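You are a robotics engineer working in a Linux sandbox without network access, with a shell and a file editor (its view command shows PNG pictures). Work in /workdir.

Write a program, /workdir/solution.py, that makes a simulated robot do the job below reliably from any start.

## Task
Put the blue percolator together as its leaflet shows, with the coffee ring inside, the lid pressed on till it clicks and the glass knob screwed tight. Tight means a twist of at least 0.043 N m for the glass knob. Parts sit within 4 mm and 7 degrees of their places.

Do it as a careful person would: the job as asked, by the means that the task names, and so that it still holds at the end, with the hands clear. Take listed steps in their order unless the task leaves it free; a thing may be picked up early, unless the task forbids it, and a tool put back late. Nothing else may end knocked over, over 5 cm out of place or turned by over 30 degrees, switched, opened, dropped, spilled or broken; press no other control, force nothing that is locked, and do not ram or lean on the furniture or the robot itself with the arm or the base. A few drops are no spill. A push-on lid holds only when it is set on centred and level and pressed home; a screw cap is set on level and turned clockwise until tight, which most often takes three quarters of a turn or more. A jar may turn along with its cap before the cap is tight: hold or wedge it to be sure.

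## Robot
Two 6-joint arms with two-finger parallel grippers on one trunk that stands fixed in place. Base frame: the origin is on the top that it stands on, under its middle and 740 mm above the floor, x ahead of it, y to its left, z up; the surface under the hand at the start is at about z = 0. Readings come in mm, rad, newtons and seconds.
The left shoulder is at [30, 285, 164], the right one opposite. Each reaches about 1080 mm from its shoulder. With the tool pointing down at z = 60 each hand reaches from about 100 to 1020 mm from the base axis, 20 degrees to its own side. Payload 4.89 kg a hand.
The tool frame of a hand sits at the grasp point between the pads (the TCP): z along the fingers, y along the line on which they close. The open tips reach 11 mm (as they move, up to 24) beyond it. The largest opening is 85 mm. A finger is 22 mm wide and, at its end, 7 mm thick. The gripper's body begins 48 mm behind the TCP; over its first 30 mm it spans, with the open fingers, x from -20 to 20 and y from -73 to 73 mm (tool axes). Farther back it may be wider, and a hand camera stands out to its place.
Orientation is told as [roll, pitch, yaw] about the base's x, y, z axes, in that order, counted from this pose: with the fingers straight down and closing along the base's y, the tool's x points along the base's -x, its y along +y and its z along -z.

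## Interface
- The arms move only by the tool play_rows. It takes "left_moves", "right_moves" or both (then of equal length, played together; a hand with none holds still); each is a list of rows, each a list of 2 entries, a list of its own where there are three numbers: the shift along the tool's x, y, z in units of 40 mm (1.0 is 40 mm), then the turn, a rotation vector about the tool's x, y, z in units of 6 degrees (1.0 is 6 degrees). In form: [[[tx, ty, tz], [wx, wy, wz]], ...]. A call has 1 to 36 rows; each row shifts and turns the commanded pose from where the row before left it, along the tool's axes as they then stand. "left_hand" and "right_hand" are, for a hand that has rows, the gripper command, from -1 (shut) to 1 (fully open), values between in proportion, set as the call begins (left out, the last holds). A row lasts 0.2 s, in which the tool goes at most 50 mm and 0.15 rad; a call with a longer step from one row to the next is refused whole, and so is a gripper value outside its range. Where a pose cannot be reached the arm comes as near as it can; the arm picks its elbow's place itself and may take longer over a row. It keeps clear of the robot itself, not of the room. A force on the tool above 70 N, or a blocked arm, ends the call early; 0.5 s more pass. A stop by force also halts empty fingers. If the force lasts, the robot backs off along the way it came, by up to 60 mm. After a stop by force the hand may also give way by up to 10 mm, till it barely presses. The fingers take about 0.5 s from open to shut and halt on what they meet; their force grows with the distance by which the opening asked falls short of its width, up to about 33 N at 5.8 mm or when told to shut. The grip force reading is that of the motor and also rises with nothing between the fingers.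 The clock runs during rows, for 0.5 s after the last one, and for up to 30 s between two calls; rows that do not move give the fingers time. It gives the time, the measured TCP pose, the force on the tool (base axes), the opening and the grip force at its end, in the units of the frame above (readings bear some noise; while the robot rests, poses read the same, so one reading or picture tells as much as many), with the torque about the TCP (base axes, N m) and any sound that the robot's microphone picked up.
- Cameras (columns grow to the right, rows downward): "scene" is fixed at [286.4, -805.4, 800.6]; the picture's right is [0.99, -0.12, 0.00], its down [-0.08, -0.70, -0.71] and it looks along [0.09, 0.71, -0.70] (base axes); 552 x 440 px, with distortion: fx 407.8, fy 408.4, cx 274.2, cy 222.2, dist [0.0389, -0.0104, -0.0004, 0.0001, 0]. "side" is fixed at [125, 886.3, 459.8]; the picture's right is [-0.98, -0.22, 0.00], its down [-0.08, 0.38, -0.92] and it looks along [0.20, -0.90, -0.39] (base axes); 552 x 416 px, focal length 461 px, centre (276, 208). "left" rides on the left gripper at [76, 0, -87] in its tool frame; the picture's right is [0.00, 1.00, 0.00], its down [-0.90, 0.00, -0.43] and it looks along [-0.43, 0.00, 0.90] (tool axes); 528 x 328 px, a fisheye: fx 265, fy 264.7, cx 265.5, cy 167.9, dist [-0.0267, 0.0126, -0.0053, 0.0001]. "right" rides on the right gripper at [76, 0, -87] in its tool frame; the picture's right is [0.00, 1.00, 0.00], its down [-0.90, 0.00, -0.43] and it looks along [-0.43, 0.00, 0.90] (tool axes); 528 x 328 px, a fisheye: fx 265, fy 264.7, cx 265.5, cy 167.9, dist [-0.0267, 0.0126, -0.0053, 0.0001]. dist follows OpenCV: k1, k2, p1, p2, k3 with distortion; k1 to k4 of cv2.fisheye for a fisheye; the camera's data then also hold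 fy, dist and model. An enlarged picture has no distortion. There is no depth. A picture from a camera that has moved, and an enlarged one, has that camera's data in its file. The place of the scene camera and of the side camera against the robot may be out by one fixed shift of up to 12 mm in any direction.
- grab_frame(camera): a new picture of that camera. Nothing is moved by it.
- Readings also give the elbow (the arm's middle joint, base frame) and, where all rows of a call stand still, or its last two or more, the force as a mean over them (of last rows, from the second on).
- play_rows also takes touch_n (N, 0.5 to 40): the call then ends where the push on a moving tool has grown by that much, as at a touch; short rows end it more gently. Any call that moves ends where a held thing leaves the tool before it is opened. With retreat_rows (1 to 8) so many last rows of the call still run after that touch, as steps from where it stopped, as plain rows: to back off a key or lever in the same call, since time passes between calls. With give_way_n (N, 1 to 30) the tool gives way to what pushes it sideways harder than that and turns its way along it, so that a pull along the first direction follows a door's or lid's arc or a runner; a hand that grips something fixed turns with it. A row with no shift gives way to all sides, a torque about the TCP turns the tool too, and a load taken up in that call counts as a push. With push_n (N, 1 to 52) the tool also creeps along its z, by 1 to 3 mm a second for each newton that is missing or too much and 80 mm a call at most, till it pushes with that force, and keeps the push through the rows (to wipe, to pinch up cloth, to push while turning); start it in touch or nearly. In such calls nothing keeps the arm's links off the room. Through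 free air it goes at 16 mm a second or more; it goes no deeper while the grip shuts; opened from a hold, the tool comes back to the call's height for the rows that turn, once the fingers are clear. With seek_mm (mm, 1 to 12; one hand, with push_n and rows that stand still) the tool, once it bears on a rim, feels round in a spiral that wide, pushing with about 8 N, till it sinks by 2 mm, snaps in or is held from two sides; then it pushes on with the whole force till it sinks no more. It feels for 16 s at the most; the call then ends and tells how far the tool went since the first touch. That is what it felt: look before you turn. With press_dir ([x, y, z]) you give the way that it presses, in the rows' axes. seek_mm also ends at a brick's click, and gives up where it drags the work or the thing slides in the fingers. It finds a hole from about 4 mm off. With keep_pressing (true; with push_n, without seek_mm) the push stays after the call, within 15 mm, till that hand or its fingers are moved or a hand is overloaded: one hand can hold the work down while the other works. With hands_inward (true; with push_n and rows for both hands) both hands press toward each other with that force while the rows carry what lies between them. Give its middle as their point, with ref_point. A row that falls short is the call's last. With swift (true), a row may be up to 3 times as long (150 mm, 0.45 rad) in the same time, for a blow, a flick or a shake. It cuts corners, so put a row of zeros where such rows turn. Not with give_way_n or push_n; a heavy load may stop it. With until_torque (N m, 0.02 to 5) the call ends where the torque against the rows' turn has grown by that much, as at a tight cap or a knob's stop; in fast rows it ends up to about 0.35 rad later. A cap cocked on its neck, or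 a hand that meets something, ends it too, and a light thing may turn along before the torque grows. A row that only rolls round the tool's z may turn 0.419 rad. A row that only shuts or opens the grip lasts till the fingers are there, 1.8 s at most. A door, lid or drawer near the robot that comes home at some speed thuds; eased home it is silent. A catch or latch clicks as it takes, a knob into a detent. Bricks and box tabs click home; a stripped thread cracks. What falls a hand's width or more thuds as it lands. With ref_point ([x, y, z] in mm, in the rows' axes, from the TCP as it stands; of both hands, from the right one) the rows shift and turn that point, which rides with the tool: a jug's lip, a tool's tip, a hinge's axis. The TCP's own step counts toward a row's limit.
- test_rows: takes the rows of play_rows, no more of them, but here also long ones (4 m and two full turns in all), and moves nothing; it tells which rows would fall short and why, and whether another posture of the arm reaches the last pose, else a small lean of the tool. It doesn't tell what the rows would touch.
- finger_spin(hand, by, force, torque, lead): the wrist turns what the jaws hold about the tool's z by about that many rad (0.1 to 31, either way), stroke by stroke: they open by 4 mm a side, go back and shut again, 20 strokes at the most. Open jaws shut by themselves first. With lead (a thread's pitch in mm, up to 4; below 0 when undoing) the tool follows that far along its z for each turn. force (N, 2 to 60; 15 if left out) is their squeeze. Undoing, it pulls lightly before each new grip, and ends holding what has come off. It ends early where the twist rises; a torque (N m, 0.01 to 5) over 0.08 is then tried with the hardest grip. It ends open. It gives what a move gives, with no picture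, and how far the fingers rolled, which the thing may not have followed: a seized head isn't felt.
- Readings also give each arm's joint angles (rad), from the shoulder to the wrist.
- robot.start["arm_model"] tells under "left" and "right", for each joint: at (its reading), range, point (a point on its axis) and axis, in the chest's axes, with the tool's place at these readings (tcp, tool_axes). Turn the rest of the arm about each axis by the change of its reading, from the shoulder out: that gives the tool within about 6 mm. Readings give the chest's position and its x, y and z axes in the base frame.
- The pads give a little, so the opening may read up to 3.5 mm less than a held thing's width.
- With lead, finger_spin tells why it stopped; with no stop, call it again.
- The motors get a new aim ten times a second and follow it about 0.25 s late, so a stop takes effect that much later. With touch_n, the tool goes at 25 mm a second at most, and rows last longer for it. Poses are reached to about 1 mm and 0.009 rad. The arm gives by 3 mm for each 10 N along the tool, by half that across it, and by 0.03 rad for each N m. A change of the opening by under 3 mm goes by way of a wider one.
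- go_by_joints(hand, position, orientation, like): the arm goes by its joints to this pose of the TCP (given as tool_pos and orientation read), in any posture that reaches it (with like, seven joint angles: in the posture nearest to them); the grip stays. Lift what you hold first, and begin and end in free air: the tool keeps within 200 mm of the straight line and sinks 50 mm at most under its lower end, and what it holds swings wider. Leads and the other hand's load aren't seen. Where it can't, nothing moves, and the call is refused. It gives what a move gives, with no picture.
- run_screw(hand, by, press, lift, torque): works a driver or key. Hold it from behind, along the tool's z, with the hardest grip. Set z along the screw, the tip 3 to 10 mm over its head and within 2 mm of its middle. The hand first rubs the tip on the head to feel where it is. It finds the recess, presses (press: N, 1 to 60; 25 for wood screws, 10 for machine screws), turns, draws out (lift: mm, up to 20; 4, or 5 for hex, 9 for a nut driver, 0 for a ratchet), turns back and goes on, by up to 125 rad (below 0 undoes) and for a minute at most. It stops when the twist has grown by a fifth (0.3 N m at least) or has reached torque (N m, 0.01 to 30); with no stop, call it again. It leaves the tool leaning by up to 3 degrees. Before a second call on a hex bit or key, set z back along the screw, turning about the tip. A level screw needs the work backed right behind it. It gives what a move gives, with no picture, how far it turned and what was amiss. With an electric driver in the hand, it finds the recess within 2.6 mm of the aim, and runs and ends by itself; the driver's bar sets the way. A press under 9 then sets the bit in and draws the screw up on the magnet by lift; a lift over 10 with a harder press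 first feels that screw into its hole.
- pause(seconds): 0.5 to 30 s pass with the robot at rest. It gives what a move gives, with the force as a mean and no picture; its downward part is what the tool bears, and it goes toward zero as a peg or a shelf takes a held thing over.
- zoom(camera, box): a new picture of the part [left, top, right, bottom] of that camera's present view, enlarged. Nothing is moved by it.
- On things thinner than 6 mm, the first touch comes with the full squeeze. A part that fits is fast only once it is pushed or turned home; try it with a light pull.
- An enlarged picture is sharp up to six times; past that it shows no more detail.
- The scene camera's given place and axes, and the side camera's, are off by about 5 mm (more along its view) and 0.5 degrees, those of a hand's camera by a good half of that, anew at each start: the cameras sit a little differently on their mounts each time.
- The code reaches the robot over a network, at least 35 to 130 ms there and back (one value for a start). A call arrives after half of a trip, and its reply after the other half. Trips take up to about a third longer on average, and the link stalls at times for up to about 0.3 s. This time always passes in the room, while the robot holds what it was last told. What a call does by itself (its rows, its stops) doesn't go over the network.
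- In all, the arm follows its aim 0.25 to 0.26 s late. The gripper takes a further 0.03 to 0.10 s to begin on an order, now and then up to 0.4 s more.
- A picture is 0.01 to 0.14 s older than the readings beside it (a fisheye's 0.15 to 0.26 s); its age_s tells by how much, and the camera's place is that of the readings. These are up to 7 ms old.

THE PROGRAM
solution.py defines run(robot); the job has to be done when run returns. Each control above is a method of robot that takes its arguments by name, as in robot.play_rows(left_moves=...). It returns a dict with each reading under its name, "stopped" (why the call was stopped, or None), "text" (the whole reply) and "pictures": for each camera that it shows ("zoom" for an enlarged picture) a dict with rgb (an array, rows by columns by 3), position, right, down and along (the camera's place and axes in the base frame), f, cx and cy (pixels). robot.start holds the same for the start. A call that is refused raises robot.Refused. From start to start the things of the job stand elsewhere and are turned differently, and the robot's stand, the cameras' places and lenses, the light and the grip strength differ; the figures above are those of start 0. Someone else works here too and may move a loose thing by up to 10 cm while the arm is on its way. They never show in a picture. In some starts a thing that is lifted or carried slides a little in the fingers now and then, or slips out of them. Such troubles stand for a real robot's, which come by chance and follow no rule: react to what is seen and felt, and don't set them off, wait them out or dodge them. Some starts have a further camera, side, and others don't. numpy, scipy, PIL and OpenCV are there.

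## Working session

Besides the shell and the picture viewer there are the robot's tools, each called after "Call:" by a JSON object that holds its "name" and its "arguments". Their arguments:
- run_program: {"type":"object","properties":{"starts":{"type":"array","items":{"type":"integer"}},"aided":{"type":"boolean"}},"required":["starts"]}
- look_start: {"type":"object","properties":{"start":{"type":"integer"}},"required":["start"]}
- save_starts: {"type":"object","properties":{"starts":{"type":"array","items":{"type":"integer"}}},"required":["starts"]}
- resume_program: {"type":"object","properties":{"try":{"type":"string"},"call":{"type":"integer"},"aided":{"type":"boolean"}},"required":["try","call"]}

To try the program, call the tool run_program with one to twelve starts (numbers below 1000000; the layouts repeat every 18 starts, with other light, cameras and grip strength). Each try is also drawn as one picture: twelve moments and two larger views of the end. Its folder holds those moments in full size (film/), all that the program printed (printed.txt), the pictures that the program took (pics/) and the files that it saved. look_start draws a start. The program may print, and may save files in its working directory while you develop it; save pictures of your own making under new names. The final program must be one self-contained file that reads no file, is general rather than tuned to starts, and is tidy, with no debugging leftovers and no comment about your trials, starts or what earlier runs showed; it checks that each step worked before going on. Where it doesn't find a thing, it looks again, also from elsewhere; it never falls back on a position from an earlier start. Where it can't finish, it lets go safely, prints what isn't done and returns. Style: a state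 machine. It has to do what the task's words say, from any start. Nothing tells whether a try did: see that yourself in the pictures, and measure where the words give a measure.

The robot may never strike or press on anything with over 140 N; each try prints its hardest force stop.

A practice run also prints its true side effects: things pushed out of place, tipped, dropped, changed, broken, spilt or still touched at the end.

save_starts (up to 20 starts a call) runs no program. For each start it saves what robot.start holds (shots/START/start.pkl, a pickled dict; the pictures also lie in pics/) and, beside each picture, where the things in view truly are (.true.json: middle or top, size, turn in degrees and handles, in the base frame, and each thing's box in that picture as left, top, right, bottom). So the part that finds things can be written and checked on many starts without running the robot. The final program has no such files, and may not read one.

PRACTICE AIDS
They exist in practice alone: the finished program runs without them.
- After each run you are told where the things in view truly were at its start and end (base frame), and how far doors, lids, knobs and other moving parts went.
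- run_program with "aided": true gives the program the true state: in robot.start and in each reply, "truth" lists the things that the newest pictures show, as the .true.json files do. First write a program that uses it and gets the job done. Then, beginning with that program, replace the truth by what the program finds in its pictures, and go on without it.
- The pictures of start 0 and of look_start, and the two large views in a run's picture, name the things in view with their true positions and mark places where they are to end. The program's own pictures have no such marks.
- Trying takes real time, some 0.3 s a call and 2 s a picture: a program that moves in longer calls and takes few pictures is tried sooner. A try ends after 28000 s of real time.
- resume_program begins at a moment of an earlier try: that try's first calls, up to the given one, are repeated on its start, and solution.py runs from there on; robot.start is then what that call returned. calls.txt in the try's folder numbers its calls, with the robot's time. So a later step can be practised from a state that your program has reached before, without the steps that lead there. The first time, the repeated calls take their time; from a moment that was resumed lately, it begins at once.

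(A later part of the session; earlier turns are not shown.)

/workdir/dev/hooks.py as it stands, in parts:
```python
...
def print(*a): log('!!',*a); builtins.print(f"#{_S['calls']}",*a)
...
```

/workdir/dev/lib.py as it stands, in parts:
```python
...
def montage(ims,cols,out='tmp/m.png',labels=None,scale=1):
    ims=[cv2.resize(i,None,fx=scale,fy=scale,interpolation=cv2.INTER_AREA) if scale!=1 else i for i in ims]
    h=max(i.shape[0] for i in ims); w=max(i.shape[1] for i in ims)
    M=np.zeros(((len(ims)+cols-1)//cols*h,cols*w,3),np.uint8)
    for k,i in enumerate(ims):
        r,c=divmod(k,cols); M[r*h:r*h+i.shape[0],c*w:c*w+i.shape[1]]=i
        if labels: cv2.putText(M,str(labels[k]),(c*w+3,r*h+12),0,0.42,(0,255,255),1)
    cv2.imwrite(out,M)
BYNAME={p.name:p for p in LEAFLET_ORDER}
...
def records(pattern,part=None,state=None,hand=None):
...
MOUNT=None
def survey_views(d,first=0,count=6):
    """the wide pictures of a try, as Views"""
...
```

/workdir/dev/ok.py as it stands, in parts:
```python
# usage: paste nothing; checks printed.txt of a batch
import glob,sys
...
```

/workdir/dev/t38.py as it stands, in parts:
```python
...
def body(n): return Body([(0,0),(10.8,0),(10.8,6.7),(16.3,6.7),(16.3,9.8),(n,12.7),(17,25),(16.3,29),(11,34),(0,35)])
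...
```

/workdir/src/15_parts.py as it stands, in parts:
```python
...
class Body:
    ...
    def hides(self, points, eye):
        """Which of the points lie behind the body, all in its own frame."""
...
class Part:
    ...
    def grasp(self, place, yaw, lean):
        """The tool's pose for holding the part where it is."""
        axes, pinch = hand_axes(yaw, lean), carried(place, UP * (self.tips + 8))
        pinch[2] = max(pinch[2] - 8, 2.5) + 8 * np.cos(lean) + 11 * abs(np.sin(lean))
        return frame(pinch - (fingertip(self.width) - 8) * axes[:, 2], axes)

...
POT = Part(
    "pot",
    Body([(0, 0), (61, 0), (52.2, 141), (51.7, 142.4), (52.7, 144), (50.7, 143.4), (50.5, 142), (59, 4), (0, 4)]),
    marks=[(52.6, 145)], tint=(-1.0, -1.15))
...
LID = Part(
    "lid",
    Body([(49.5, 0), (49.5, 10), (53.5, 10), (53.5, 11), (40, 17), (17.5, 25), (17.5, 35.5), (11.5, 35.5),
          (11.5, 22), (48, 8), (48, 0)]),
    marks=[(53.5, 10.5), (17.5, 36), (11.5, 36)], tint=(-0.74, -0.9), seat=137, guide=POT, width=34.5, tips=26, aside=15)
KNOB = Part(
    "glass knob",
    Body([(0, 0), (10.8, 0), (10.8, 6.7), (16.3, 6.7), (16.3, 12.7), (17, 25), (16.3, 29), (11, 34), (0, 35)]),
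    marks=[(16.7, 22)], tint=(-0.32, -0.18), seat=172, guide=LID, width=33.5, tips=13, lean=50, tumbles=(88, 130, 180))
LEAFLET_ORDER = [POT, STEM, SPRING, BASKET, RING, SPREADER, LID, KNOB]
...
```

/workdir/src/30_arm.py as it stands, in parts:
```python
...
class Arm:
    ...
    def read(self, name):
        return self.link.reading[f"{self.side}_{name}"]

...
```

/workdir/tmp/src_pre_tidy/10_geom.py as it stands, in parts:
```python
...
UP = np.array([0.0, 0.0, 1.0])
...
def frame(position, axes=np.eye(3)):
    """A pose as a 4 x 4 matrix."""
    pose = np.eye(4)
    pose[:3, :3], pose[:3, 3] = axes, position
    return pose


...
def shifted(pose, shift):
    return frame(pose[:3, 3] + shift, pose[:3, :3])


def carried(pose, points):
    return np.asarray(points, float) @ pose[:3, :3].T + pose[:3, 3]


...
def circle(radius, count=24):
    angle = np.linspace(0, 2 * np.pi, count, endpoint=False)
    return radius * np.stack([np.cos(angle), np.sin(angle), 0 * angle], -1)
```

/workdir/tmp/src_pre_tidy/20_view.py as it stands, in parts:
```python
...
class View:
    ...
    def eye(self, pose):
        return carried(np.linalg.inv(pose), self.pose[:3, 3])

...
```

View /workdir/runs/044_start85/film.png

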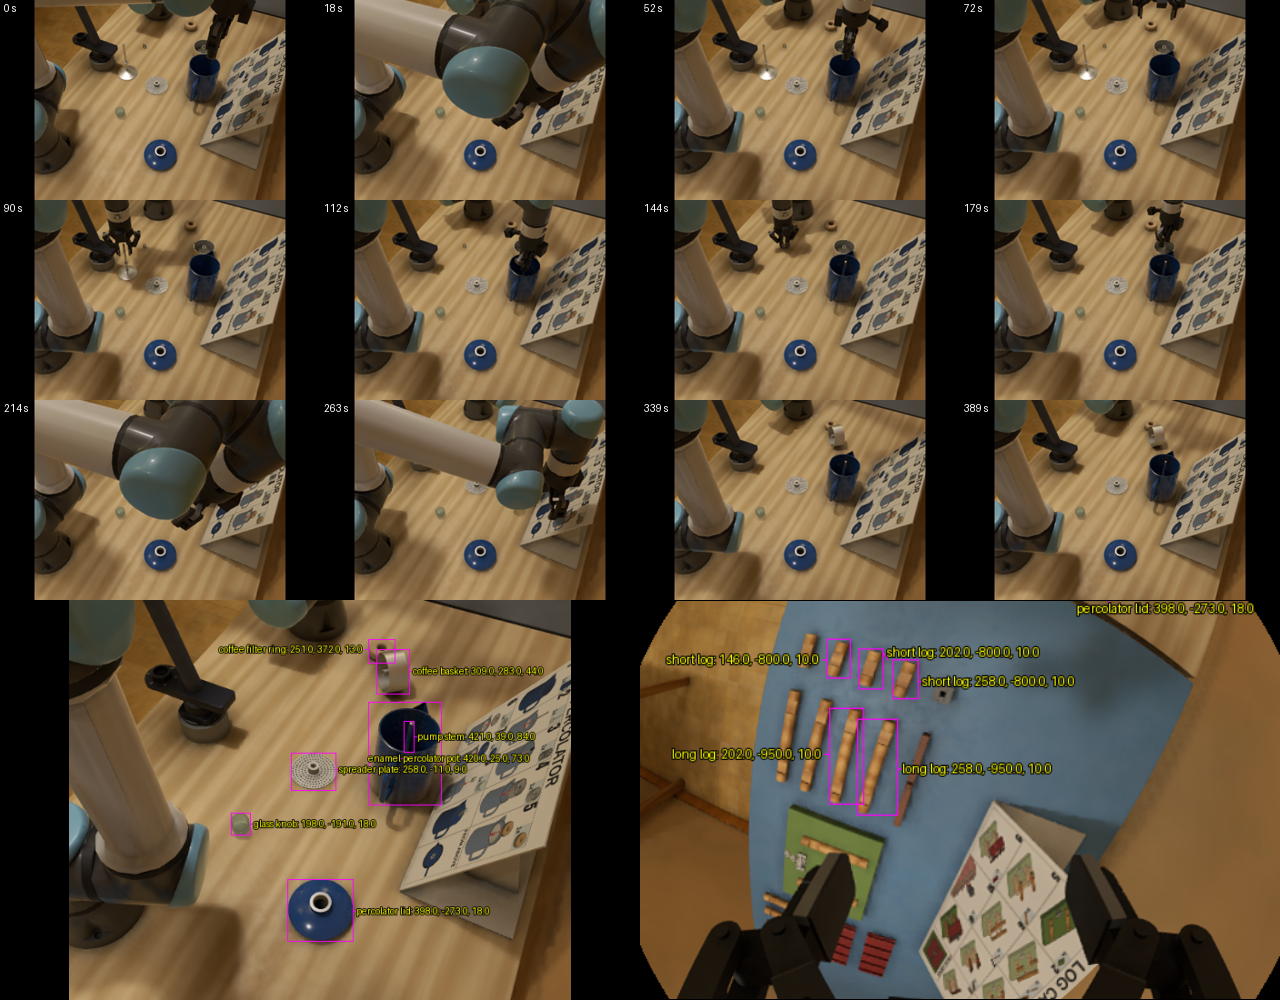

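```bash
cd /workdir; ls runs/044_start87 runs/044_start87/pics | tail -50; tail -70 runs/044_start87/calls.txt | cut -c1-200; cat dev/hooks.py
```

```text
286_zoom.json
286_zoom.png
290_zoom.json
290_zoom.png
293_zoom.json
293_zoom.png
294_zoom.json
294_zoom.png
298_zoom.json
298_zoom.png
300_zoom.json
300_zoom.png
301_zoom.json
301_zoom.png
305_zoom.json
305_zoom.png
307_zoom.json
307_zoom.png
308_zoom.json
308_zoom.png
312_zoom.json
312_zoom.png
315_zoom.json
315_zoom.png
316_zoom.json
316_zoom.png
320_zoom.json
320_zoom.png
322_zoom.json
322_zoom.png
323_zoom.json
323_zoom.png
327_zoom.json
327_zoom.png
329_zoom.json
329_zoom.png
330_zoom.json
330_zoom.png
334_zoom.json
334_zoom.png
336_zoom.json
336_zoom.png
337_zoom.json
337_zoom.png
342_zoom.json
342_zoom.png
344_zoom.json
344_zoom.png
345_zoom.json
345_zoom.png
244 384.5 s play_rows
245 384.9 s test_rows
246 387.3 s play_rows
247 387.4 s zoom
248 390.1 s play_rows
249 390.1 s zoom
250 390.7 s zoom
251 392.0 s play_rows
252 392.4 s test_rows
253 394.7 s play_rows
254 394.8 s zoom
255 397.5 s play_rows
256 397.6 s zoom
257 398.1 s zoom
258 399.3 s play_rows
259 399.7 s test_rows
260 402.1 s play_rows
261 402.2 s zoom
262 404.9 s play_rows
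263 404.9 s zoom
264 405.5 s zoom
265 406.7 s play_rows
266 407.1 s test_rows
267 409.4 s play_rows
268 409.5 s zoom
269 412.2 s play_rows
270 412.3 s zoom
271 412.8 s zoom
272 414.0 s play_rows
273 414.6 s test_rows
274 417.0 s play_rows
275 417.0 s zoom
276 419.8 s play_rows
277 419.8 s zoom
278 420.4 s zoom
279 421.6 s play_rows
280 422.2 s test_rows
281 424.6 s play_rows
282 424.6 s zoom
283 427.4 s play_rows
284 427.4 s zoom
285 427.9 s zoom
286 429.1 s play_rows
287 429.5 s test_rows
288 431.9 s play_rows
289 431.9 s zoom
290 434.6 s play_rows
291 434.7 s zoom
292 435.1 s zoom
293 436.3 s play_rows
294 436.7 s test_rows
295 439.1 s play_rows
296 439.1 s zoom
297 441.7 s play_rows
298 441.8 s zoom
299 442.4 s zoom
300 443.6 s play_rows
301 444.2 s test_rows
302 446.6 s play_rows
303 446.6 s zoom
304 449.2 s play_rows
305 449.3 s zoom
306 449.8 s zoom
307 450.0 s test_rows
308 455.2 s play_rows
309 457.3 s play_rows
310 458.9 s play_rows
311 462.9 s play_rows
312 464.5 s play_rows
313 466.4 s play_rows

# ---- development hooks (never part of the final program)
import pickle, time, traceback, builtins, base64
_NAMES={'pot':'enamel percolator pot','pump stem':'pump stem','spring':'basket spring','basket':'coffee basket','coffee ring':'coffee filter ring','spreader plate':'spreader plate','lid':'percolator lid','glass knob':'glass knob'}
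_T={}; _REC=[]; _SNAP={}; _S=dict(state='',calls=0,pics=0); _LOG=[]
def log(*a): _LOG.append(' '.join(str(x) for x in a))
def print(*a): log('!!',*a); builtins.print(f"#{_S['calls']}",*a)
def _true(name):
    t=_T.get(_NAMES[name])
    if t is None: return None
    c=np.array(t['centre'],float)
    if name=='pot': y=np.radians(t['yaw']); c[:2]-=13.5*np.array([np.cos(y),np.sin(y)])
    c[2]=t['foot_top_z'][0]; return c
_call=Link.call
def _hook_call(self,name,**a):
    r=_call(self,name,**a); _S['calls']+=1
    if r.get('pictures'):
        for p in r['pictures'].values(): _S['pics']+=1; p['call']=_S['calls']
        if 'truth' in r:
            _S['fresh']={t['name'] for t in r['truth']}
            for t in r['truth']: _T[t['name']]=t
            ax=_true('pot')
            if ax is not None and _S['state'] in ('verify','screw','carry','finish','press'):
                o=' '.join(f"{p.name[-6:]}{np.round(_true(p.name)[:2]-ax[:2],1).tolist()}" for p in _ALL[1:] if _NAMES[p.name] in _S['fresh'] and np.linalg.norm(_true(p.name)[:2]-ax[:2])<10 and _true(p.name)[2]<p.seat+3)
                log(f"   OFF pot {ax[:2].round(1)} {_T[_NAMES['pot']]['yaw']} {o}")
    if name=='test_rows':
        if 'fall short' in r['text']: log('   test_rows:',r['text'][:120].replace('\n',' '))
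    elif name!='play_rows' and r.get('heard'): log('   heard',name,r['heard'])
    elif name=='play_rows' and (r['stopped'] or r.get('heard') or 'touch_n' in a or 'push_n' in a):
        s='left' if 'left_moves' in a else 'right'
        log(f"   #{_S['calls']} p={np.round(r[s+'_tool_pos'],1).tolist()} F={r[s+'_ft_force']} Tz={r[s+'_torque'][2]} w={r[s+'_gripper_width']} {re.sub('the force on the tool changed by as much.*','TOUCH',str(r['stopped']).replace('stopped in row','row'))[:110]} {r.get('heard','')}")
    return r
Link.call=_hook_call
def _hook_match(self,view,part,place,freedom,least=CLEAR_FIT):
    if view is None: log('   no view'); return None
    others=self.in_the_way(part)
    pose,q=view.fit(part.body,place,freedom,others)
    t=_true(part.name) if _NAMES[part.name] in _S.get('fresh',()) else None
    hand=self.held is not None and part is self.part
    tt=_T.get(_NAMES[part.name],{}).get('tilt')
    log(f"   #{_S['calls']} fit {part.name}{' in hand' if hand else ''} q={q:.2f}{'' if credit(pose,q)>=least else ' NO'} moved={np.round(pose[:3,3]-place[:3,3],1).tolist()} tilt={np.degrees(tilt_of(pose)):.1f}"+('' if t is None else f" err={np.round(pose[:3,3]-t,1).tolist()} true tilt {tt}"))
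    _REC.append(dict(call=view.lens['call'],state=_S['state'],part=part.name,hand=hand,cam=view.pose,tool=view.tool,opening=view.opening,place=place,freedom=freedom,pose=pose,q=q,least=least,truth=t,tilt=tt,side=self.arm.side,
        thing=_T.get(_NAMES[part.name]),others=[([p.name for p in LEAFLET_ORDER if p.body is b][0],w) for b,w in others]))
    return pose if credit(pose,q)>=least else None
Job.match=_hook_match
_cc=camera_correction
def camera_correction(*a):
    c,m=_cc(*a); log('   correction',c[:3,3].round(2),np.degrees(turn_vector(c[:3,:3])).round(2),'misfit',round(m,3)); return c,m
def _snapshot(j):
    d={k:v for k,v in j.__dict__.items() if k not in ('link','cell','places','stack','spots','arm','setbacks','views')}
    arms=[{k:({kk:vv for kk,vv in v.items() if kk!='rgb'} if k=='lens' else v) for k,v in a.__dict__.items() if k!='link'} for a in j.cell.arms]
    return pickle.dumps(dict(d=d,arms=arms,places={p.name:w for p,w in j.places.items()},stack=len(j.stack),spots={p.name:w for p,w in j.spots.items()},
        arm=j.cell.arms.index(j.arm),setbacks=[(str(s),getattr(s,'then',None)) for s in j.setbacks],edge=j.cell.far_edge,clicked=j.link.clicked,
        reading={k:v for k,v in j.link.reading.items() if k not in ('pictures','truth')}))
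def _restore(robot,blob):
    z=pickle.loads(blob); by={p.name:p for p in LEAFLET_ORDER}
    j=object.__new__(Job); j.__dict__.update(z['d']); j.link=Link(robot); j.link.clicked=z['clicked']
    j.link.reading={**z['reading'],**j.link.reading}
    arms=[]
    for d in z['arms']:
        a=object.__new__(Arm); a.__dict__.update(d); a.link=j.link; a.lens['rgb']=np.zeros((328,528,3),np.uint8); arms.append(a)
    j.cell=Cell(arms); j.cell.far_edge=z['edge']; j.places=j.cell.places; j.places.update({by[n]:w for n,w in z['places'].items()})
    j.stack=LEAFLET_ORDER[:z['stack']]; j.spots={by[n]:w for n,w in z['spots'].items()}; j.arm=arms[z['arm']]; j.setbacks=[Setback(*s) for s in z['setbacks']]
    return j
def _wrap(name):
    f=getattr(Job,name)
    def g(self):
        if _S.get('jump'): return _S.pop('jump')
        _S['state']=name; t0=time.process_time()
        _SNAP[_S['calls']]=(name,_snapshot(self))
        log(f"#{_S['calls']} t={self.link.reading['t']:.0f} {name} {self.part.name}")
        if 'before' in globals():
            n=before(self,name)
            if n: return n
        n=f(self)
        if name=='survey':
            for p in LEAFLET_ORDER:
                if p in self.spots:
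                    w=self.places.get(p); t=_true(p.name)
                    log('   ',p.name,None if w is None else w[:2,3].round(),[round(float(s),2) for s,_ in self.spots.get(p,[])[:3]],'' if t is None else f"true {t.round()} tilt {_T[_NAMES[p.name]]['tilt']}", (round(np.degrees(np.arctan2(w[1,0],w[0,0]))),_T.get(_NAMES['pot'],{}).get('yaw')) if p is POT and w is not None else '')
        if name=='choose' and n=='find': log(f"    {self.arm.side} lean {np.degrees(np.arcsin(self.pickup[2,0])):.0f} roll {self.arm.roll(self.pickup):.1f}")
        if name=='screw': log('    turned',round(self.turned,2))
        if time.process_time()-t0>8: log('    cpu',round(time.process_time()-t0))
        return n
    setattr(Job,name,g)
for _n in STATES: _wrap(_n)
def run(robot):
    for t in robot.start.get('truth',[]): _T[t['name']]=t
    t0=time.time()
    try:
        if RESUME:
            _S['calls'],_S['jump'],blob=pickle.loads(base64.b64decode(RESUME)); _restore(robot,blob).run()
        else: Job(robot).run()
    except Exception: print(traceback.format_exc())
    builtins.print('sounds',' '.join(re.findall('snap|pop|thud|crack',' '.join(_LOG))),'calls',_S['calls'],'pics',_S['pics'],'real',round(time.time()-t0))
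    pickle.dump(_REC,open('rec.pkl','wb')); pickle.dump(_SNAP,open('snap.pkl','wb')); open('log.txt','w').write('\n'.join(_LOG)+'\n')
_fit=View.fit
def _hook_any(self,part):
    fits=[]
    def f(v,body,pose,freedom,others=(),**k):
        r=_fit(v,body,pose,freedom,others,**k); fits.append((v,pose,*r)); return r
    View.fit=f
    try: place=_any(self,part)
    finally: View.fit=_fit
    t=_T.get(_NAMES[part.name],{}); best={}
    for v,p0,p,q in fits: k=round(np.degrees(tilt_of(p))); best[k]=max(best.get(k,0),round(float(q),2))
    log(f"   #{_S['calls']} any {part.name} {best} ->",None if place is None else (part.middle(place).round(1).tolist(),round(np.degrees(tilt_of(place))),round(np.degrees(yaw_of(place)))),'true',t.get('centre'),t.get('tilt'),t.get('yaw'))
    if fits:
        v=fits[0][0]
        _REC.append(dict(call=v.lens['call'],state='any',part=part.name,hand=False,cam=v.pose,tool=v.tool,opening=v.opening,place=fits[0][1],pose=place,thing=t,side=self.arm.side,others=[([p.name for p in _ALL if p.body is b][0],w) for b,w in self.in_the_way(part)]))
    return place
_ALL=list(LEAFLET_ORDER); _any=Job.look_any_way; Job.look_any_way=_hook_any
```

```bash
cd /workdir && python3 - <<'E'
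from PIL import Image
import glob
d='runs/044_start87/pics/'
fs=[d+f for f in ('342_zoom.png','344_zoom.png','345_zoom.png')]
ims=[Image.open(f) for f in fs]; print([i.size for i in ims])
W=sum(i.size[0] for i in ims); H=max(i.size[1] for i in ims)
o=Image.new('RGB',(W,H)); x=0
for i in ims: o.paste(i,(x,0)); x+=i.size[0]
o.thumbnail((1600,900)); o.save('tmp/v.png')
E
cat dev/snap.py; cat dev/lib.py
```

```text
[(528, 528), (528, 528), (528, 528)]
import os,sys,re
os.chdir('/workdir')
import glob
_s='\n\n'.join(open(f).read() for f in sorted(glob.glob('src/*.py')))
STATES=[]; RESUME=None
exec(compile(_s,'all','exec')); exec(open('dev/hooks.py').read())
class _R:
    start={}
    class Refused(Exception): pass
    def test_rows(self,**k): return dict(text='ok')
def job(run,call):
    st,blob=pickle.load(open(f'runs/{run}/snap.pkl','rb'))[call]; return _restore(_R(),blob)
import sys,os,json,pickle,glob,time
import numpy as np,cv2
os.chdir('/workdir')
for f in sorted(glob.glob('src/[0-5]*.py')): exec(compile(open(f).read(),f,'exec'))
NAMES={'pot':'enamel percolator pot','stem':'pump stem','spring':'basket spring','basket':'coffee basket','ring':'coffee filter ring','spreader':'spreader plate','lid':'percolator lid','knob':'glass knob'}
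P=dict(zip(NAMES,LEAFLET_ORDER)); KEY={p:n for n,p in P.items()}; BODIES={n:p.body for n,p in P.items()}
def load(path):
    d=json.load(open(path[:-4]+'.json'))
    d={k:(np.array(v) if isinstance(v,list) else v) for k,v in d.items()}
    d['rgb']=cv2.imread(path)[:,:,::-1].copy(); return d
def true_place(T,name):
    t=T.get(NAMES[name])
    if t is None: return None
    c=np.array(t['centre'],float)
    if name=='pot': y=np.radians(t['yaw']); c[:2]-=13.5*np.array([np.cos(y),np.sin(y)])
    c[2]=t['foot_top_z'][0]; return c
def overlay(view,body,pose,scale=1,col=(0,255,0),im=None):
    if im is None: im=cv2.resize(np.ascontiguousarray(view.lens['rgb'][:,:,::-1]),None,fx=scale,fy=scale,interpolation=cv2.INTER_CUBIC)
    eye=carried(np.linalg.inv(pose),view.pose[:3,3]); p,w=body.edges(eye)
    for u,v in view.project(carried(pose,p)):
        cv2.circle(im,(int(((u+.5)*scale-.5)*16),int(((v+.5)*scale-.5)*16)),14,col,-1,cv2.LINE_AA,4)
    return im
def montage(ims,cols,out='tmp/m.png',labels=None,scale=1):
    ims=[cv2.resize(i,None,fx=scale,fy=scale,interpolation=cv2.INTER_AREA) if scale!=1 else i for i in ims]
    h=max(i.shape[0] for i in ims); w=max(i.shape[1] for i in ims)
    M=np.zeros(((len(ims)+cols-1)//cols*h,cols*w,3),np.uint8)
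    for k,i in enumerate(ims):
        r,c=divmod(k,cols); M[r*h:r*h+i.shape[0],c*w:c*w+i.shape[1]]=i
        if labels: cv2.putText(M,str(labels[k]),(c*w+3,r*h+12),0,0.42,(0,255,255),1)
    cv2.imwrite(out,M)
BYNAME={p.name:p for p in LEAFLET_ORDER}
def pictures(d):
    calls=[int(l.split()[0]) for l in open(d+'/calls.txt') if l.split()[-1] in ('zoom','grab_frame')]
    fs=sorted([f for f in glob.glob(d+'/pics/*.png') if '/000_' not in f],key=lambda f:int(os.path.basename(f).split('_')[0]))
    return dict(zip(calls,fs))
def records(pattern,part=None,state=None,hand=None):
    out=[]
    for f in sorted(glob.glob(f'runs/{pattern}/rec.pkl')):
        d=os.path.dirname(f); files=pictures(d)
        for r in pickle.load(open(f,'rb')):
            if part and r['part']!=P[part].name: continue
            if state and r['state'] not in state: continue
            if hand is not None and r['hand']!=hand: continue
            r['run']=d[5:]; r["file"]=files.get(r["call"]); out.append(r)
    return out
def view_of(r):
    v=View(load(r['file']),np.eye(4),r['tool'],r['opening']); v.pose=r['cam']; return v
def others_of(r): return [(BYNAME[n].body,w) for n,w in r['others']]
def show(r,pose=None,body=None,gamma=0.8):
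    v=view_of(r); body=body or BYNAME[r['part']].body; pose=r['pose'] if pose is None else pose
    im=((np.ascontiguousarray(v.lens['rgb'][:,:,::-1])/255.)**gamma*255).astype(np.uint8)
    p,a=v.edges(body,pose,others_of(r))
    if len(p):
      for u,w in v.project(carried(pose,p)): cv2.circle(im,(int(u*16),int(w*16)),14,(0,255,0),-1,cv2.LINE_AA,4)
    return im
MOUNT=None
def survey_views(d,first=0,count=6):
    """the wide pictures of a try, as Views"""
    global MOUNT
    if MOUNT is None:
        class R: start=pickle.load(open('shots/0/start.pkl','rb'))
        MOUNT=Arm(Link(R),'left').mount
    fs=[f for c,f in sorted(pictures(d).items()) if 'zoom' not in f][first:first+count]
    out=[]
    for f in fs:
        p=load(f); out.append(View(p,np.eye(4),camera_pose(p)@np.linalg.inv(MOUNT),85.0))
    return out
def layout(s):
    T={}
    for f in glob.glob(f'shots/{s%18}/pics/*.true.json'):
        for t in json.load(open(f))['things']: T[t['name']]=t
    if s%18==13: T['basket spring']=dict(centre=[116,160,8],foot_top_z=[0,16])
    return T
```

View /workdir/tmp/v.png

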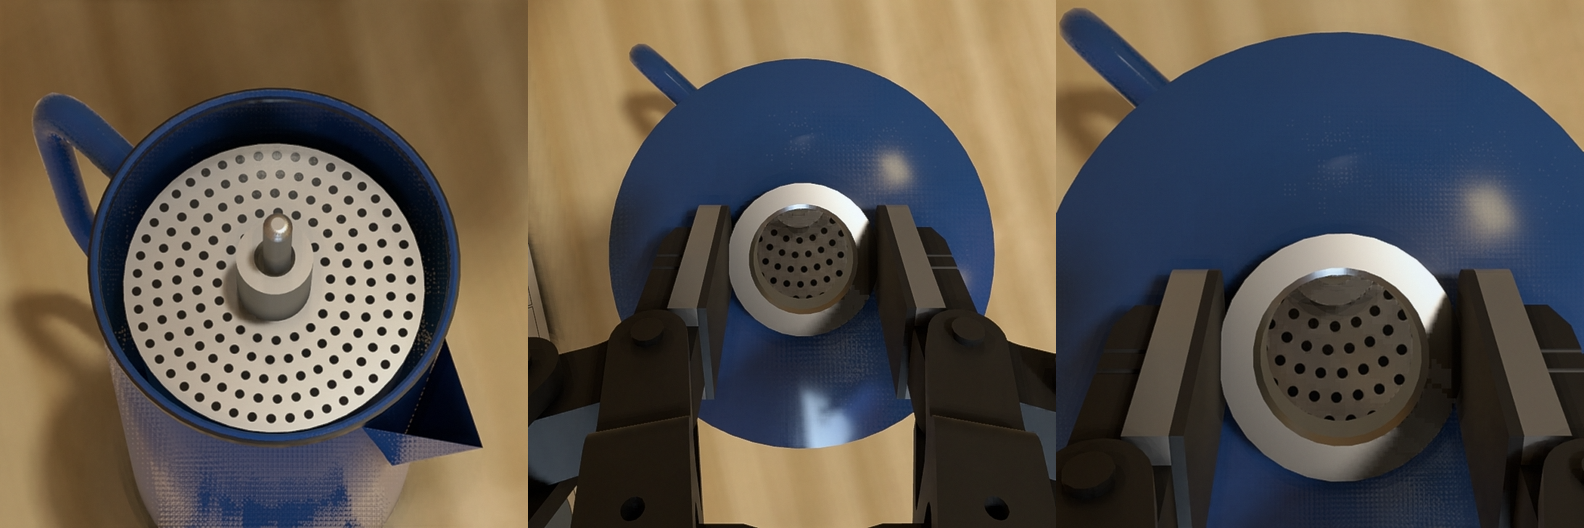

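```bash
cd /workdir && grep -H "slipped" runs/*/printed.txt | sed 's/printed.txt//' | cut -c6-120; echo; cat runs/044_start85/calls.txt | sed -n 118,150p | tr '\n' ';'; ls runs/044_start85/pics | grep png | tr '\n' ' '; echo; cat dev/e_tip.py
```

```text
018_start19/:pump stem, carry: it slipped in the fingers
018_start19/:lid, carry: it slipped in the fingers
021_start37/:#137 coffee ring, grasp: it slipped out of the fingers
021_start47/:#138 coffee ring, carry: it slipped out of the fingers
022_start38/:#209 lid, insert: it slipped out of the fingers
023_start44/:#54 lid, carry: it slipped out of the fingers
024_start38/:#55 lid, carry: it slipped out of the fingers
026_start38/:#71 pump stem, insert: it slipped out of the fingers
028_start51/:#267 lid, grasp: it slipped out of the fingers
028_start54/:#55 pump stem, carry: it slipped out of the fingers
028_start61/:#220 lid, carry: it slipped out of the fingers
028_start62/:#127 basket, carry: it slipped out of the fingers
031_start70/:spreader plate, carry: it slipped out of the fingers
031_start70/:lid, carry: it slipped out of the fingers
036_start54/:#567 glass knob, grasp: it slipped out of the fingers
036_start62/:#300 spring, put_back: it slipped out of the fingers
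040_start72/:#123 basket, carry: it slipped out of the fingers
040_start72/:#276 lid, carry: it slipped out of the fingers
040_start73/:#224 lid, grasp: it slipped out of the fingers
040_start75/:#57 pump stem, carry: it slipped out of the fingers
040_start79/:#194 spreader plate, carry: it slipped out of the fingers
042_start73/:#130 basket, grasp: it slipped out of the fingers
042_start73/:#170 basket, grasp: it slipped out of the fingers
044_start83/:basket, grasp: it slipped out of the fingers
044_start85/:basket, carry: it slipped out of the fingers
044_start88/:pump stem, carry: it slipped out of the fingers

118 195.7 s test_rows;119 198.7 s play_rows;120 198.8 s grab_frame;121 199.0 s test_rows;122 202.0 s play_rows;123 202.1 s grab_frame;124 202.4 s test_rows;125 208.8 s play_rows;126 209.0 s test_rows;127 213.8 s play_rows;128 214.0 s grab_frame;129 214.1 s test_rows;130 217.2 s play_rows;131 217.3 s grab_frame;132 217.4 s test_rows;133 220.4 s play_rows;134 220.6 s grab_frame;135 231.5 s test_rows;136 235.8 s play_rows;137 235.9 s zoom;138 236.6 s test_rows;139 240.0 s play_rows;140 240.1 s zoom;141 240.9 s test_rows;142 244.3 s play_rows;143 244.4 s zoom;144 245.2 s test_rows;145 247.8 s play_rows;146 247.9 s zoom;147 248.6 s test_rows;148 251.7 s play_rows;149 251.8 s zoom;150 252.4 s test_rows;000_left.png 000_right.png 000_scene.png 000_side.png 006_left.png 009_left.png 013_left.png 019_right.png 022_right.png 026_right.png 034_zoom.png 037_zoom.png 041_zoom.png 044_zoom.png 048_zoom.png 051_zoom.png 052_zoom.png 057_zoom.png 060_zoom.png 075_zoom.png 078_zoom.png 079_zoom.png 090_zoom.png 094_zoom.png 099_zoom.png 110_zoom.png 113_zoom.png 114_zoom.png 121_zoom.png 124_zoom.png 128_zoom.png 141_left.png 144_left.png 148_left.png 154_right.png 157_right.png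 160_right.png 164_zoom.png 167_zoom.png 171_zoom.png 174_zoom.png 177_zoom.png 180_zoom.png 181_zoom.png 185_zoom.png 186_right.png 187_zoom.png 188_zoom.png 189_zoom.png 194_left.png 198_left.png 201_left.png 204_left.png 210_right.png 213_right.png 216_right.png 219_right.png 223_zoom.png 224_right.png 225_zoom.png 226_zoom.png 227_zoom.png 232_left.png 236_left.png 239_left.png 244_right.png 248_right.png 251_right.png 257_zoom.png 258_left.png 259_zoom.png 
_todo=[SPRING,SPRING,KNOB,KNOB]
_slant=slant
def slant(a,b): return np.pi-_slant(a,b) if _S.get('flip') and tumbled(b) else _slant(a,b)
def before(j,state):
    if state=='survey' and not _S.get('began'): return
    if state=='choose' and not _S.get('began'):
        _S['began']=1; LEAFLET_ORDER[:]=[POT,_todo[0]]; _S['n']=0
    if state=='give_up':
        print('GIVE UP',j.part.name,j.setbacks[-1],_T[_NAMES[j.part.name]]['centre'],_T[_NAMES[j.part.name]]['tilt'])
        if j.held is not None: j.set_down()
        _todo[:]=[p for p in _todo if p is not j.part]
        if not _todo: return 'end'
        LEAFLET_ORDER[:]=[POT,_todo[0]]; j.setbacks=[]; j.homes=[]; j.surveys=0; _S['n']=0; return 'choose'
    if state=='put_back' and _S.pop('flip',0):
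        ob=j.cell.obstacles(j.arm)
        for pose in j.holding(j.homes[0],ob,np.pi):
            if room(j.arm,pose,50,ob)>3 and j.travel(shifted(pose,UP*25),then=[pose]):
                j.set_down(); j.arm.picture(); t=_T[_NAMES[j.part.name]]; print('flipped',t['centre'],t['tilt']); return 'choose'
    if state=='carry':
        arm,part=j.arm,j.part; rng=np.random.default_rng(int(j.link.reading['t']*10))
        arm.picture(); t=_T[_NAMES[part.name]]
        if _S['n']: print('  holds',part.name,'true tilt',t['tilt'],'after',len(j.setbacks),'setbacks')
        j.setbacks=[]
        if not _todo or _todo[0] is not part:
            j.put_back(); _S['n']=0
            if not _todo: return 'end'
            LEAFLET_ORDER[:]=[POT,_todo[0]]; j.homes=[]; return 'choose'
        _todo.pop(0); _S['n']+=1; ob=j.cell.obstacles(arm)
        for _ in range(300):
            spot=np.array([rng.uniform(200,450),rng.uniform(-300,300),0]); tilt=np.radians({STEM:75,SPRING:55,KNOB:62}[part]); up={STEM:10,SPRING:25,KNOB:rng.uniform(15,130)}[part]
            place=shifted(part.resting(spot,rng.uniform(0,6.3),-tilt*rng.choice([-1,1])),UP*up); pose=place@np.linalg.inv(j.held)
            if j.cell.is_free(STEM,place) and abs(arm.roll(pose))<2.5 and room(arm,pose,60,ob)>20 and j.travel(pose): break
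        j.held=None; arm.grip(part.width+40); arm.follow([],rest=20); j.let_go(); arm.picture(); t=_T[_NAMES[part.name]]
        print(part.name,'tipped',spot.round(),'->',t['centre'],'tilt',t['tilt'],'' if _NAMES[part.name] in _S['fresh'] else 'STALE')
        _S['flip']=part is KNOB and len(_todo)==1
        j.setbacks.append(Setback('slip')); return 'choose'
```

```bash
cd /workdir && for r in 021_start47 028_start54 028_start61 028_start62 040_start72 040_start75 040_start79 026_start38; do echo "== $r"; grep -n -A14 "slipped" runs/$r/log.txt | grep -E "slipped|true|tilt" | grep -v "^[0-9]*-    \(pot\|glass\)" | cut -c1-170 | head -12; done
```

```text
== 021_start47
88:!! coffee ring, carry: it slipped out of the fingers
92-    coffee ring [392. 544.] [0.23, 0.12, 0.12] true [389. 539.   0.] tilt 0 
93-    spreader plate [274.  58.] [0.34, 0.12, 0.11] true [275.  57.   0.] tilt 0 
94-    lid [ 196. -234.] [0.55] true [ 196. -227.    0.] tilt 0 
100-   #165 fit coffee ring q=0.62 moved=[-2.0, -4.9, 0.0] tilt=0.0 err=[1.0, 0.1, 0.0] true tilt 0
102-   #167 fit coffee ring q=0.56 moved=[0.1, 0.1, 0.0] tilt=0.0 err=[1.1, 0.2, 0.0] true tilt 0
== 028_start54
31:!! pump stem, carry: it slipped out of the fingers
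36-    pump stem [202.  66.] [0.35, 0.12, 0.12] true [204.  68.   0.] tilt 0 
37-    spring [318. 434.] [0.27, 0.24, 0.23] true [320. 429.   0.] tilt 0 
38-    basket [352. -60.] [0.36, 0.22, 0.14] true [353. -59.   0.] tilt 0 
39-    coffee ring [400. 210.] [0.45, 0.13, 0.11] true [403. 212.   0.] tilt 0 
40-    spreader plate [214. -84.] [0.39, 0.22, 0.19] true [216. -85.   0.] tilt 0 
41-    lid [ 352. -430.] [0.58, 0.09] true [ 353. -435.    0.] tilt 0 
== 028_start61
139:!! lid, carry: it slipped out of the fingers
143-    lid [ 214. -448.] [0.54] true [ 218. -447.    0.] tilt 0 
148-   #247 fit lid q=0.81 moved=[2.1, 0.9, 0.0] tilt=0.0 err=[-1.9, -0.1, 0.0] true tilt 0
150-   #249 fit lid q=0.84 moved=[0.0, 0.2, 0.0] tilt=0.0 err=[-1.9, 0.0, 0.0] true tilt 0
== 028_start62
82:!! basket, carry: it slipped out of the fingers
86-    basket [416. 142.] [0.39, 0.26, 0.13] true [415. 145.   0.] tilt 0 
87-    coffee ring [266. 298.] [0.45, 0.11, 0.11] true [266. 299.   0.] tilt 0 
88-    spreader plate [ 260. -298.] [0.38, 0.21, 0.12] true [ 263. -298.    0.] tilt 0 
89-    lid [ 424. -342.] [0.6, 0.08] true [ 425. -341.    0.] tilt 0 
95-   #154 fit basket q=0.83 moved=[0.8, 2.1, 0.0] tilt=0.0 err=[1.8, -0.9, 0.0] true tilt 0
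== 040_start72
77:!! basket, carry: it slipped out of the fingers
81-    basket [348. -78.] [0.37, 0.31, 0.13] true [349. -79.   0.] tilt 0 
82-    coffee ring [402. 212.] [0.44, 0.11, 0.09] true [403. 212.   0.] tilt 0 
83-    spreader plate [216. -86.] [0.39, 0.25, 0.12] true [216. -85.   0.] tilt 0 
84-    lid [ 354. -438.] [0.59, 0.09, 0.08] true [ 353. -435.    0.] tilt 0 
90-   #150 fit basket q=0.83 moved=[0.2, -0.2, 0.0] tilt=0.0 err=[-0.8, 0.8, 0.0] true tilt 0
170:!! lid, carry: it slipped out of the fingers
174-    lid [ 354. -436.] [0.6] true [ 354. -435.    0.] tilt 0 
179-   #302 fit lid q=0.83 moved=[2.0, 0.2, 0.0] tilt=0.0 err=[2.0, -0.8, 0.0] true tilt 0
182-   #305 fit lid q=0.75 moved=[-0.3, -0.2, 0.0] tilt=0.0 err=[1.6, -1.1, 0.0] true tilt 0
== 040_start75
32:!! pump stem, carry: it slipped out of the fingers
37-    pump stem [474. 354.] [0.39, 0.32, 0.28] true [474. 355.   0.] tilt 0 
38-    spring [244.  86.] [0.41, 0.25, 0.23] true [244.  89.   0.] tilt 0 
39-    basket [422. 168.] [0.37, 0.32, 0.13] true [422. 170.   0.] tilt 0 
40-    coffee ring [ 70. 216.] [0.35, 0.15, 0.1] true [ 72. 216.   0.] tilt 0 
41-    spreader plate [ 408. -280.] [0.39, 0.19, 0.16] true [ 410. -277.    0.] tilt 0 
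42-    lid [ 192. -250.] [0.58] true [ 194. -249.    0.] tilt 0 
== 040_start79
124:!! spreader plate, carry: it slipped out of the fingers
128-    spreader plate [ -24. -244.] [0.27, 0.11, 0.1] true [ -22. -243.    0.] tilt 0 
129-    lid [ 216. -448.] [0.56] true [ 218. -448.    0.] tilt 0 
134-   #222 fit spreader plate q=0.83 moved=[1.3, -0.2, 0.0] tilt=0.0 err=[-0.7, -1.2, 0.0] true tilt 0
137-   #225 fit spreader plate q=0.72 moved=[0.0, 0.4, 0.0] tilt=0.0 err=[-0.7, -0.8, 0.0] true tilt 0
== 026_start38
45:!! pump stem, insert: it slipped out of the fingers
48-   #74 fit pump stem q=0.28 NO moved=[-0.9, -1.4, 0.0] tilt=0.0 err=[0.4, -0.9, 1.0] true tilt 5
49-   #77 fit pump stem q=0.34 NO moved=[4.6, 3.9, 0.0] tilt=0.0 err=[6.0, 4.4, 1.0] true tilt 5
50-   #80 fit pump stem q=0.35 NO moved=[4.6, 3.8, 0.0] tilt=0.0 err=[6.0, 4.3, 1.0] true tilt 5
55-    pump stem [596.  40.] [0.14, 0.12, 0.11] true [284. -55.   3.] tilt 5 
56-    spring [200. 180.] [0.43, 0.27, 0.22] true [201. 181.   0.] tilt 0 
57-    basket [388. 324.] [0.39, 0.19, 0.14] true [387. 326.   0.] tilt 0 
58-    coffee ring [382. 152.] [0.4, 0.14, 0.13] true [382. 151.   0.] tilt 0 
59-    spreader plate [ 226. -314.] [0.27, 0.18, 0.13] true [ 228. -311.    0.] tilt 0 
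```

```bash
cd /workdir && python3 - <<'E'
exec(open('dev/lib.py').read())
d='runs/044_start85/pics/'
ims=[cv2.imread(d+f) for f in ('141_left.png','144_left.png','148_left.png','194_left.png','198_left.png','201_left.png')]
montage(ims,3,'tmp/v.png')
E
```

```text
(no output)
```

View /workdir/tmp/v.png

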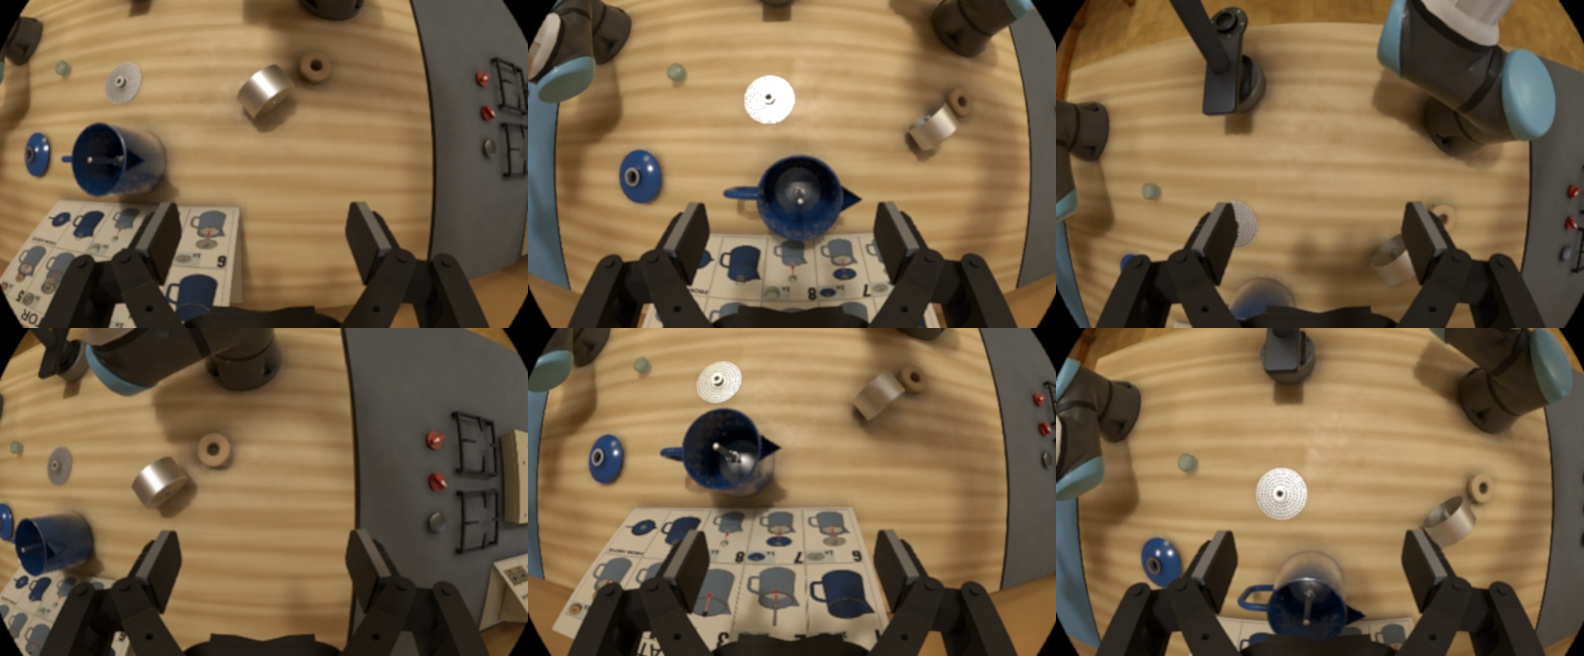

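```bash
cd /workdir && python3 - <<'E'
exec(open('dev/lib.py').read())
rows=[]
for r in records('04[03]*',state=['align'],hand=False)+records('028*',state=['align'],hand=False):
    lm=BYNAME[r['part']]
    held=[(n,w) for n,w in r['others'] if w[2,3]>185]
    if not held: continue
    n,w=held[0]; rad,z=lm.marks[0]
    rim=carried(r['place'],circle(rad,48)+UP*z)
    inv=np.linalg.inv(w)
    vis=(~BYNAME[n].body.hides(carried(inv,rim),carried(inv,r['cam'][:3,3]))).mean()
    lean=np.degrees(np.arcsin(r['tool'][2,0]))
    rows.append((n,round(lean/5)*5,vis,r['q']))
import collections
g=collections.defaultdict(list)
for n,l,v,q in rows: g[n,l].append((v,q))
for k in sorted(g): a=np.array(g[k]); print(k,len(a),'vis',a[:,0].min().round(2),a[:,0].max().round(2),'q',a[:,1].min().round(2),np.median(a[:,1]).round(2))
E
```

```text
('basket', -10) 1 vis 0.52 0.52 q 0.66 0.66
('basket', 0) 22 vis 0.44 0.5 q 0.6 0.64
('basket', 10) 2 vis 0.38 0.44 q 0.7 0.71
('coffee ring', -10) 1 vis 0.71 0.71 q 0.68 0.68
('coffee ring', 0) 18 vis 0.67 0.73 q 0.6 0.64
('coffee ring', 10) 6 vis 0.62 0.65 q 0.61 0.69
('glass knob', -10) 2 vis 0.85 0.85 q 0.77 0.77
('glass knob', 0) 21 vis 0.81 0.85 q 0.75 0.8
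('glass knob', 10) 1 vis 0.81 0.81 q 0.83 0.83
('glass knob', 30) 1 vis 1.0 1.0 q 0.92 0.92
('lid', 0) 20 vis 0.44 0.48 q 0.63 0.66
('lid', 10) 2 vis 0.5 0.5 q 0.76 0.76
('lid', 20) 3 vis 0.35 0.38 q 0.76 0.81
('spreader plate', -10) 3 vis 0.58 0.6 q 0.01 0.59
('spreader plate', 0) 17 vis 0.52 0.58 q -0.02 0.66
('spreader plate', 10) 9 vis 0.5 0.58 q -0.01 0.78
('spreader plate', 20) 1 vis 0.48 0.48 q 0.86 0.86
('spring', -10) 2 vis 0.94 0.94 q 0.62 0.63
('spring', 0) 21 vis 0.92 0.96 q 0.57 0.63
('spring', 10) 2 vis 1.0 1.0 q 0.68 0.72
```

```bash
cd /workdir && cat > dev/t50.py <<'E'
exec(open('dev/lib.py').read())
survey_views('runs/044_start85',0,1)
# share of the rim that the camera sees past the held part, by lean and aside
for part in LEAFLET_ORDER[1:]:
    lm=LID if part is KNOB else POT
    stack=LEAFLET_ORDER[:LEAFLET_ORDER.index(part)]
    entry=max(p.seat+p.body.height for p in stack)
    for lean in (-20,0,10,20,30,40,50):
        if lean>part.lean: continue
        out=[]
        for aside in (0,15,30,45,60,75):
            place=frame([aside,0,entry+35]); tool=shifted(part.grasp(np.eye(4),0,np.radians(lean)),place[:3,3])
            cam=tool@MOUNT; rad,z=lm.marks[0]
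            rim=circle(rad,48)+UP*(z+lm.seat)
            out.append((~part.body.hides(rim-place[:3,3],cam[:3,3]-place[:3,3])).mean().round(2))
        print(part.name,lean,*out)
E
python3 dev/t50.py
```

```text
pump stem -20 0.65 0.65 0.69 0.73 0.81 0.9
pump stem 0 0.69 0.65 0.69 0.73 0.77 0.85
pump stem 10 0.75 0.65 0.69 0.73 0.77 0.85
pump stem 20 0.94 0.65 0.69 0.69 0.77 0.81
pump stem 30 1.0 0.69 0.65 0.69 0.73 0.81
spring -20 1.0 1.0 1.0 1.0 1.0 1.0
spring 0 0.94 0.94 1.0 1.0 1.0 1.0
spring 10 1.0 0.94 0.94 1.0 1.0 1.0
spring 20 1.0 1.0 0.94 0.94 1.0 1.0
spring 30 1.0 1.0 1.0 1.0 1.0 1.0
spring 40 1.0 1.0 1.0 1.0 0.96 1.0
basket -20 0.56 0.65 0.73 0.77 0.9 1.0
basket 0 0.48 0.56 0.65 0.69 0.77 0.85
basket 10 0.4 0.52 0.6 0.65 0.73 0.81
basket 20 0.15 0.4 0.48 0.56 0.65 0.73
coffee ring -20 0.77 0.85 1.0 1.0 1.0 1.0
coffee ring 0 0.75 0.73 0.77 0.85 1.0 1.0
coffee ring 10 0.65 0.75 0.73 0.81 0.9 1.0
coffee ring 20 0.6 0.65 0.75 0.73 0.81 0.9
coffee ring 30 0.69 0.65 0.65 0.75 0.77 0.81
spreader plate -20 0.6 0.65 0.73 0.81 1.0 1.0
spreader plate 0 0.48 0.56 0.65 0.69 0.77 0.85
spreader plate 10 0.4 0.52 0.6 0.65 0.73 0.81
spreader plate 20 0.27 0.48 0.56 0.6 0.69 0.77
spreader plate 30 0.0 0.4 0.52 0.67 0.65 0.73
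spreader plate 40 0.0 0.23 0.44 0.56 0.62 0.69
lid -20 0.48 0.56 0.65 0.73 0.81 1.0
lid 0 0.4 0.44 0.56 0.6 0.69 0.77
lid 10 0.1 0.5 0.48 0.56 0.65 0.73
lid 20 0.0 0.29 0.54 0.54 0.6 0.69
lid 30 0.0 0.0 0.42 0.58 0.58 0.65
glass knob -20 0.94 1.0 1.0 1.0 1.0 1.0
glass knob 0 0.83 0.85 0.94 1.0 1.0 1.0
glass knob 10 0.81 0.81 0.85 0.94 1.0 1.0
glass knob 20 0.9 0.81 0.81 0.9 1.0 1.0
glass knob 30 1.0 0.94 0.81 0.83 0.9 1.0
glass knob 40 1.0 1.0 0.98 0.81 0.83 0.9
glass knob 50 1.0 1.0 1.0 0.94 0.81 0.81
```

```bash
cd /workdir && grep -H "align: the pot" runs/*/printed.txt | cut -c1-120 | sort | uniq -c; python3 - <<'E'
exec(open('dev/lib.py').read())
for r in records('04[03]*',state=['align'],hand=False)+records('028*',state=['align'],hand=False):
    if r['q']<0.5: print(r['run'],r['call'],round(r['q'],2),r['place'][:2,3].round(),r['truth'])
E
```

```text
      1 runs/020_start43/printed.txt:#212 lid, align: the pot isn't where it was
      1 runs/020_start43/printed.txt:#220 lid, align: the pot isn't where it was
      1 runs/020_start43/printed.txt:#228 lid, align: the pot isn't where it was
      1 runs/020_start43/printed.txt:#236 lid, align: the pot isn't where it was
      1 runs/020_start43/printed.txt:#244 lid, align: the pot isn't where it was
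      1 runs/020_start43/printed.txt:#252 lid, align: the pot isn't where it was
      1 runs/020_start43/printed.txt:#260 lid, align: the pot isn't where it was
      1 runs/020_start43/printed.txt:#268 lid, align: the pot isn't where it was
      1 runs/020_start43/printed.txt:#276 lid, align: the pot isn't where it was
      1 runs/020_start43/printed.txt:#284 lid, align: the pot isn't where it was
      1 runs/020_start43/printed.txt:#292 lid, align: the pot isn't where it was
      1 runs/026_start53/printed.txt:#199 spreader plate, align: the pot isn't where it was
      1 runs/042_start71/printed.txt:#239 spreader plate, align: the pot isn't where it was
      1 runs/042_start72/printed.txt:#278 spreader plate, align: the pot isn't where it was
      1 runs/042_start73/printed.txt:#325 spreader plate, align: the pot isn't where it was
      1 runs/042_start78/printed.txt:#300 spreader plate, align: the pot isn't where it was
      1 runs/043_start73/printed.txt:#237 spreader plate, align: the pot isn't where it was
      1 runs/043_start78/printed.txt:#213 spreader plate, align: the pot isn't where it was
      1 runs/043_start80/printed.txt:#206 spreader plate, align: the pot isn't where it was
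      1 runs/043_start81/printed.txt:#295 spreader plate, align: the pot isn't where it was
     11 runs/044_start87/printed.txt:lid, align: the pot isn't where it was
043_start73 237 0.01 [423. 189.] [383.05718901 119.48301796   0.        ]
043_start78 213 -0.02 [226. -62.] [ 187.57395441 -132.41113425    0.        ]
043_start80 206 -0.01 [303. 111.] [263.0582876   41.46711468   0.        ]
043_start81 295 0.01 [310. -67.] [ 268.29490467 -136.3442504     0.        ]
```

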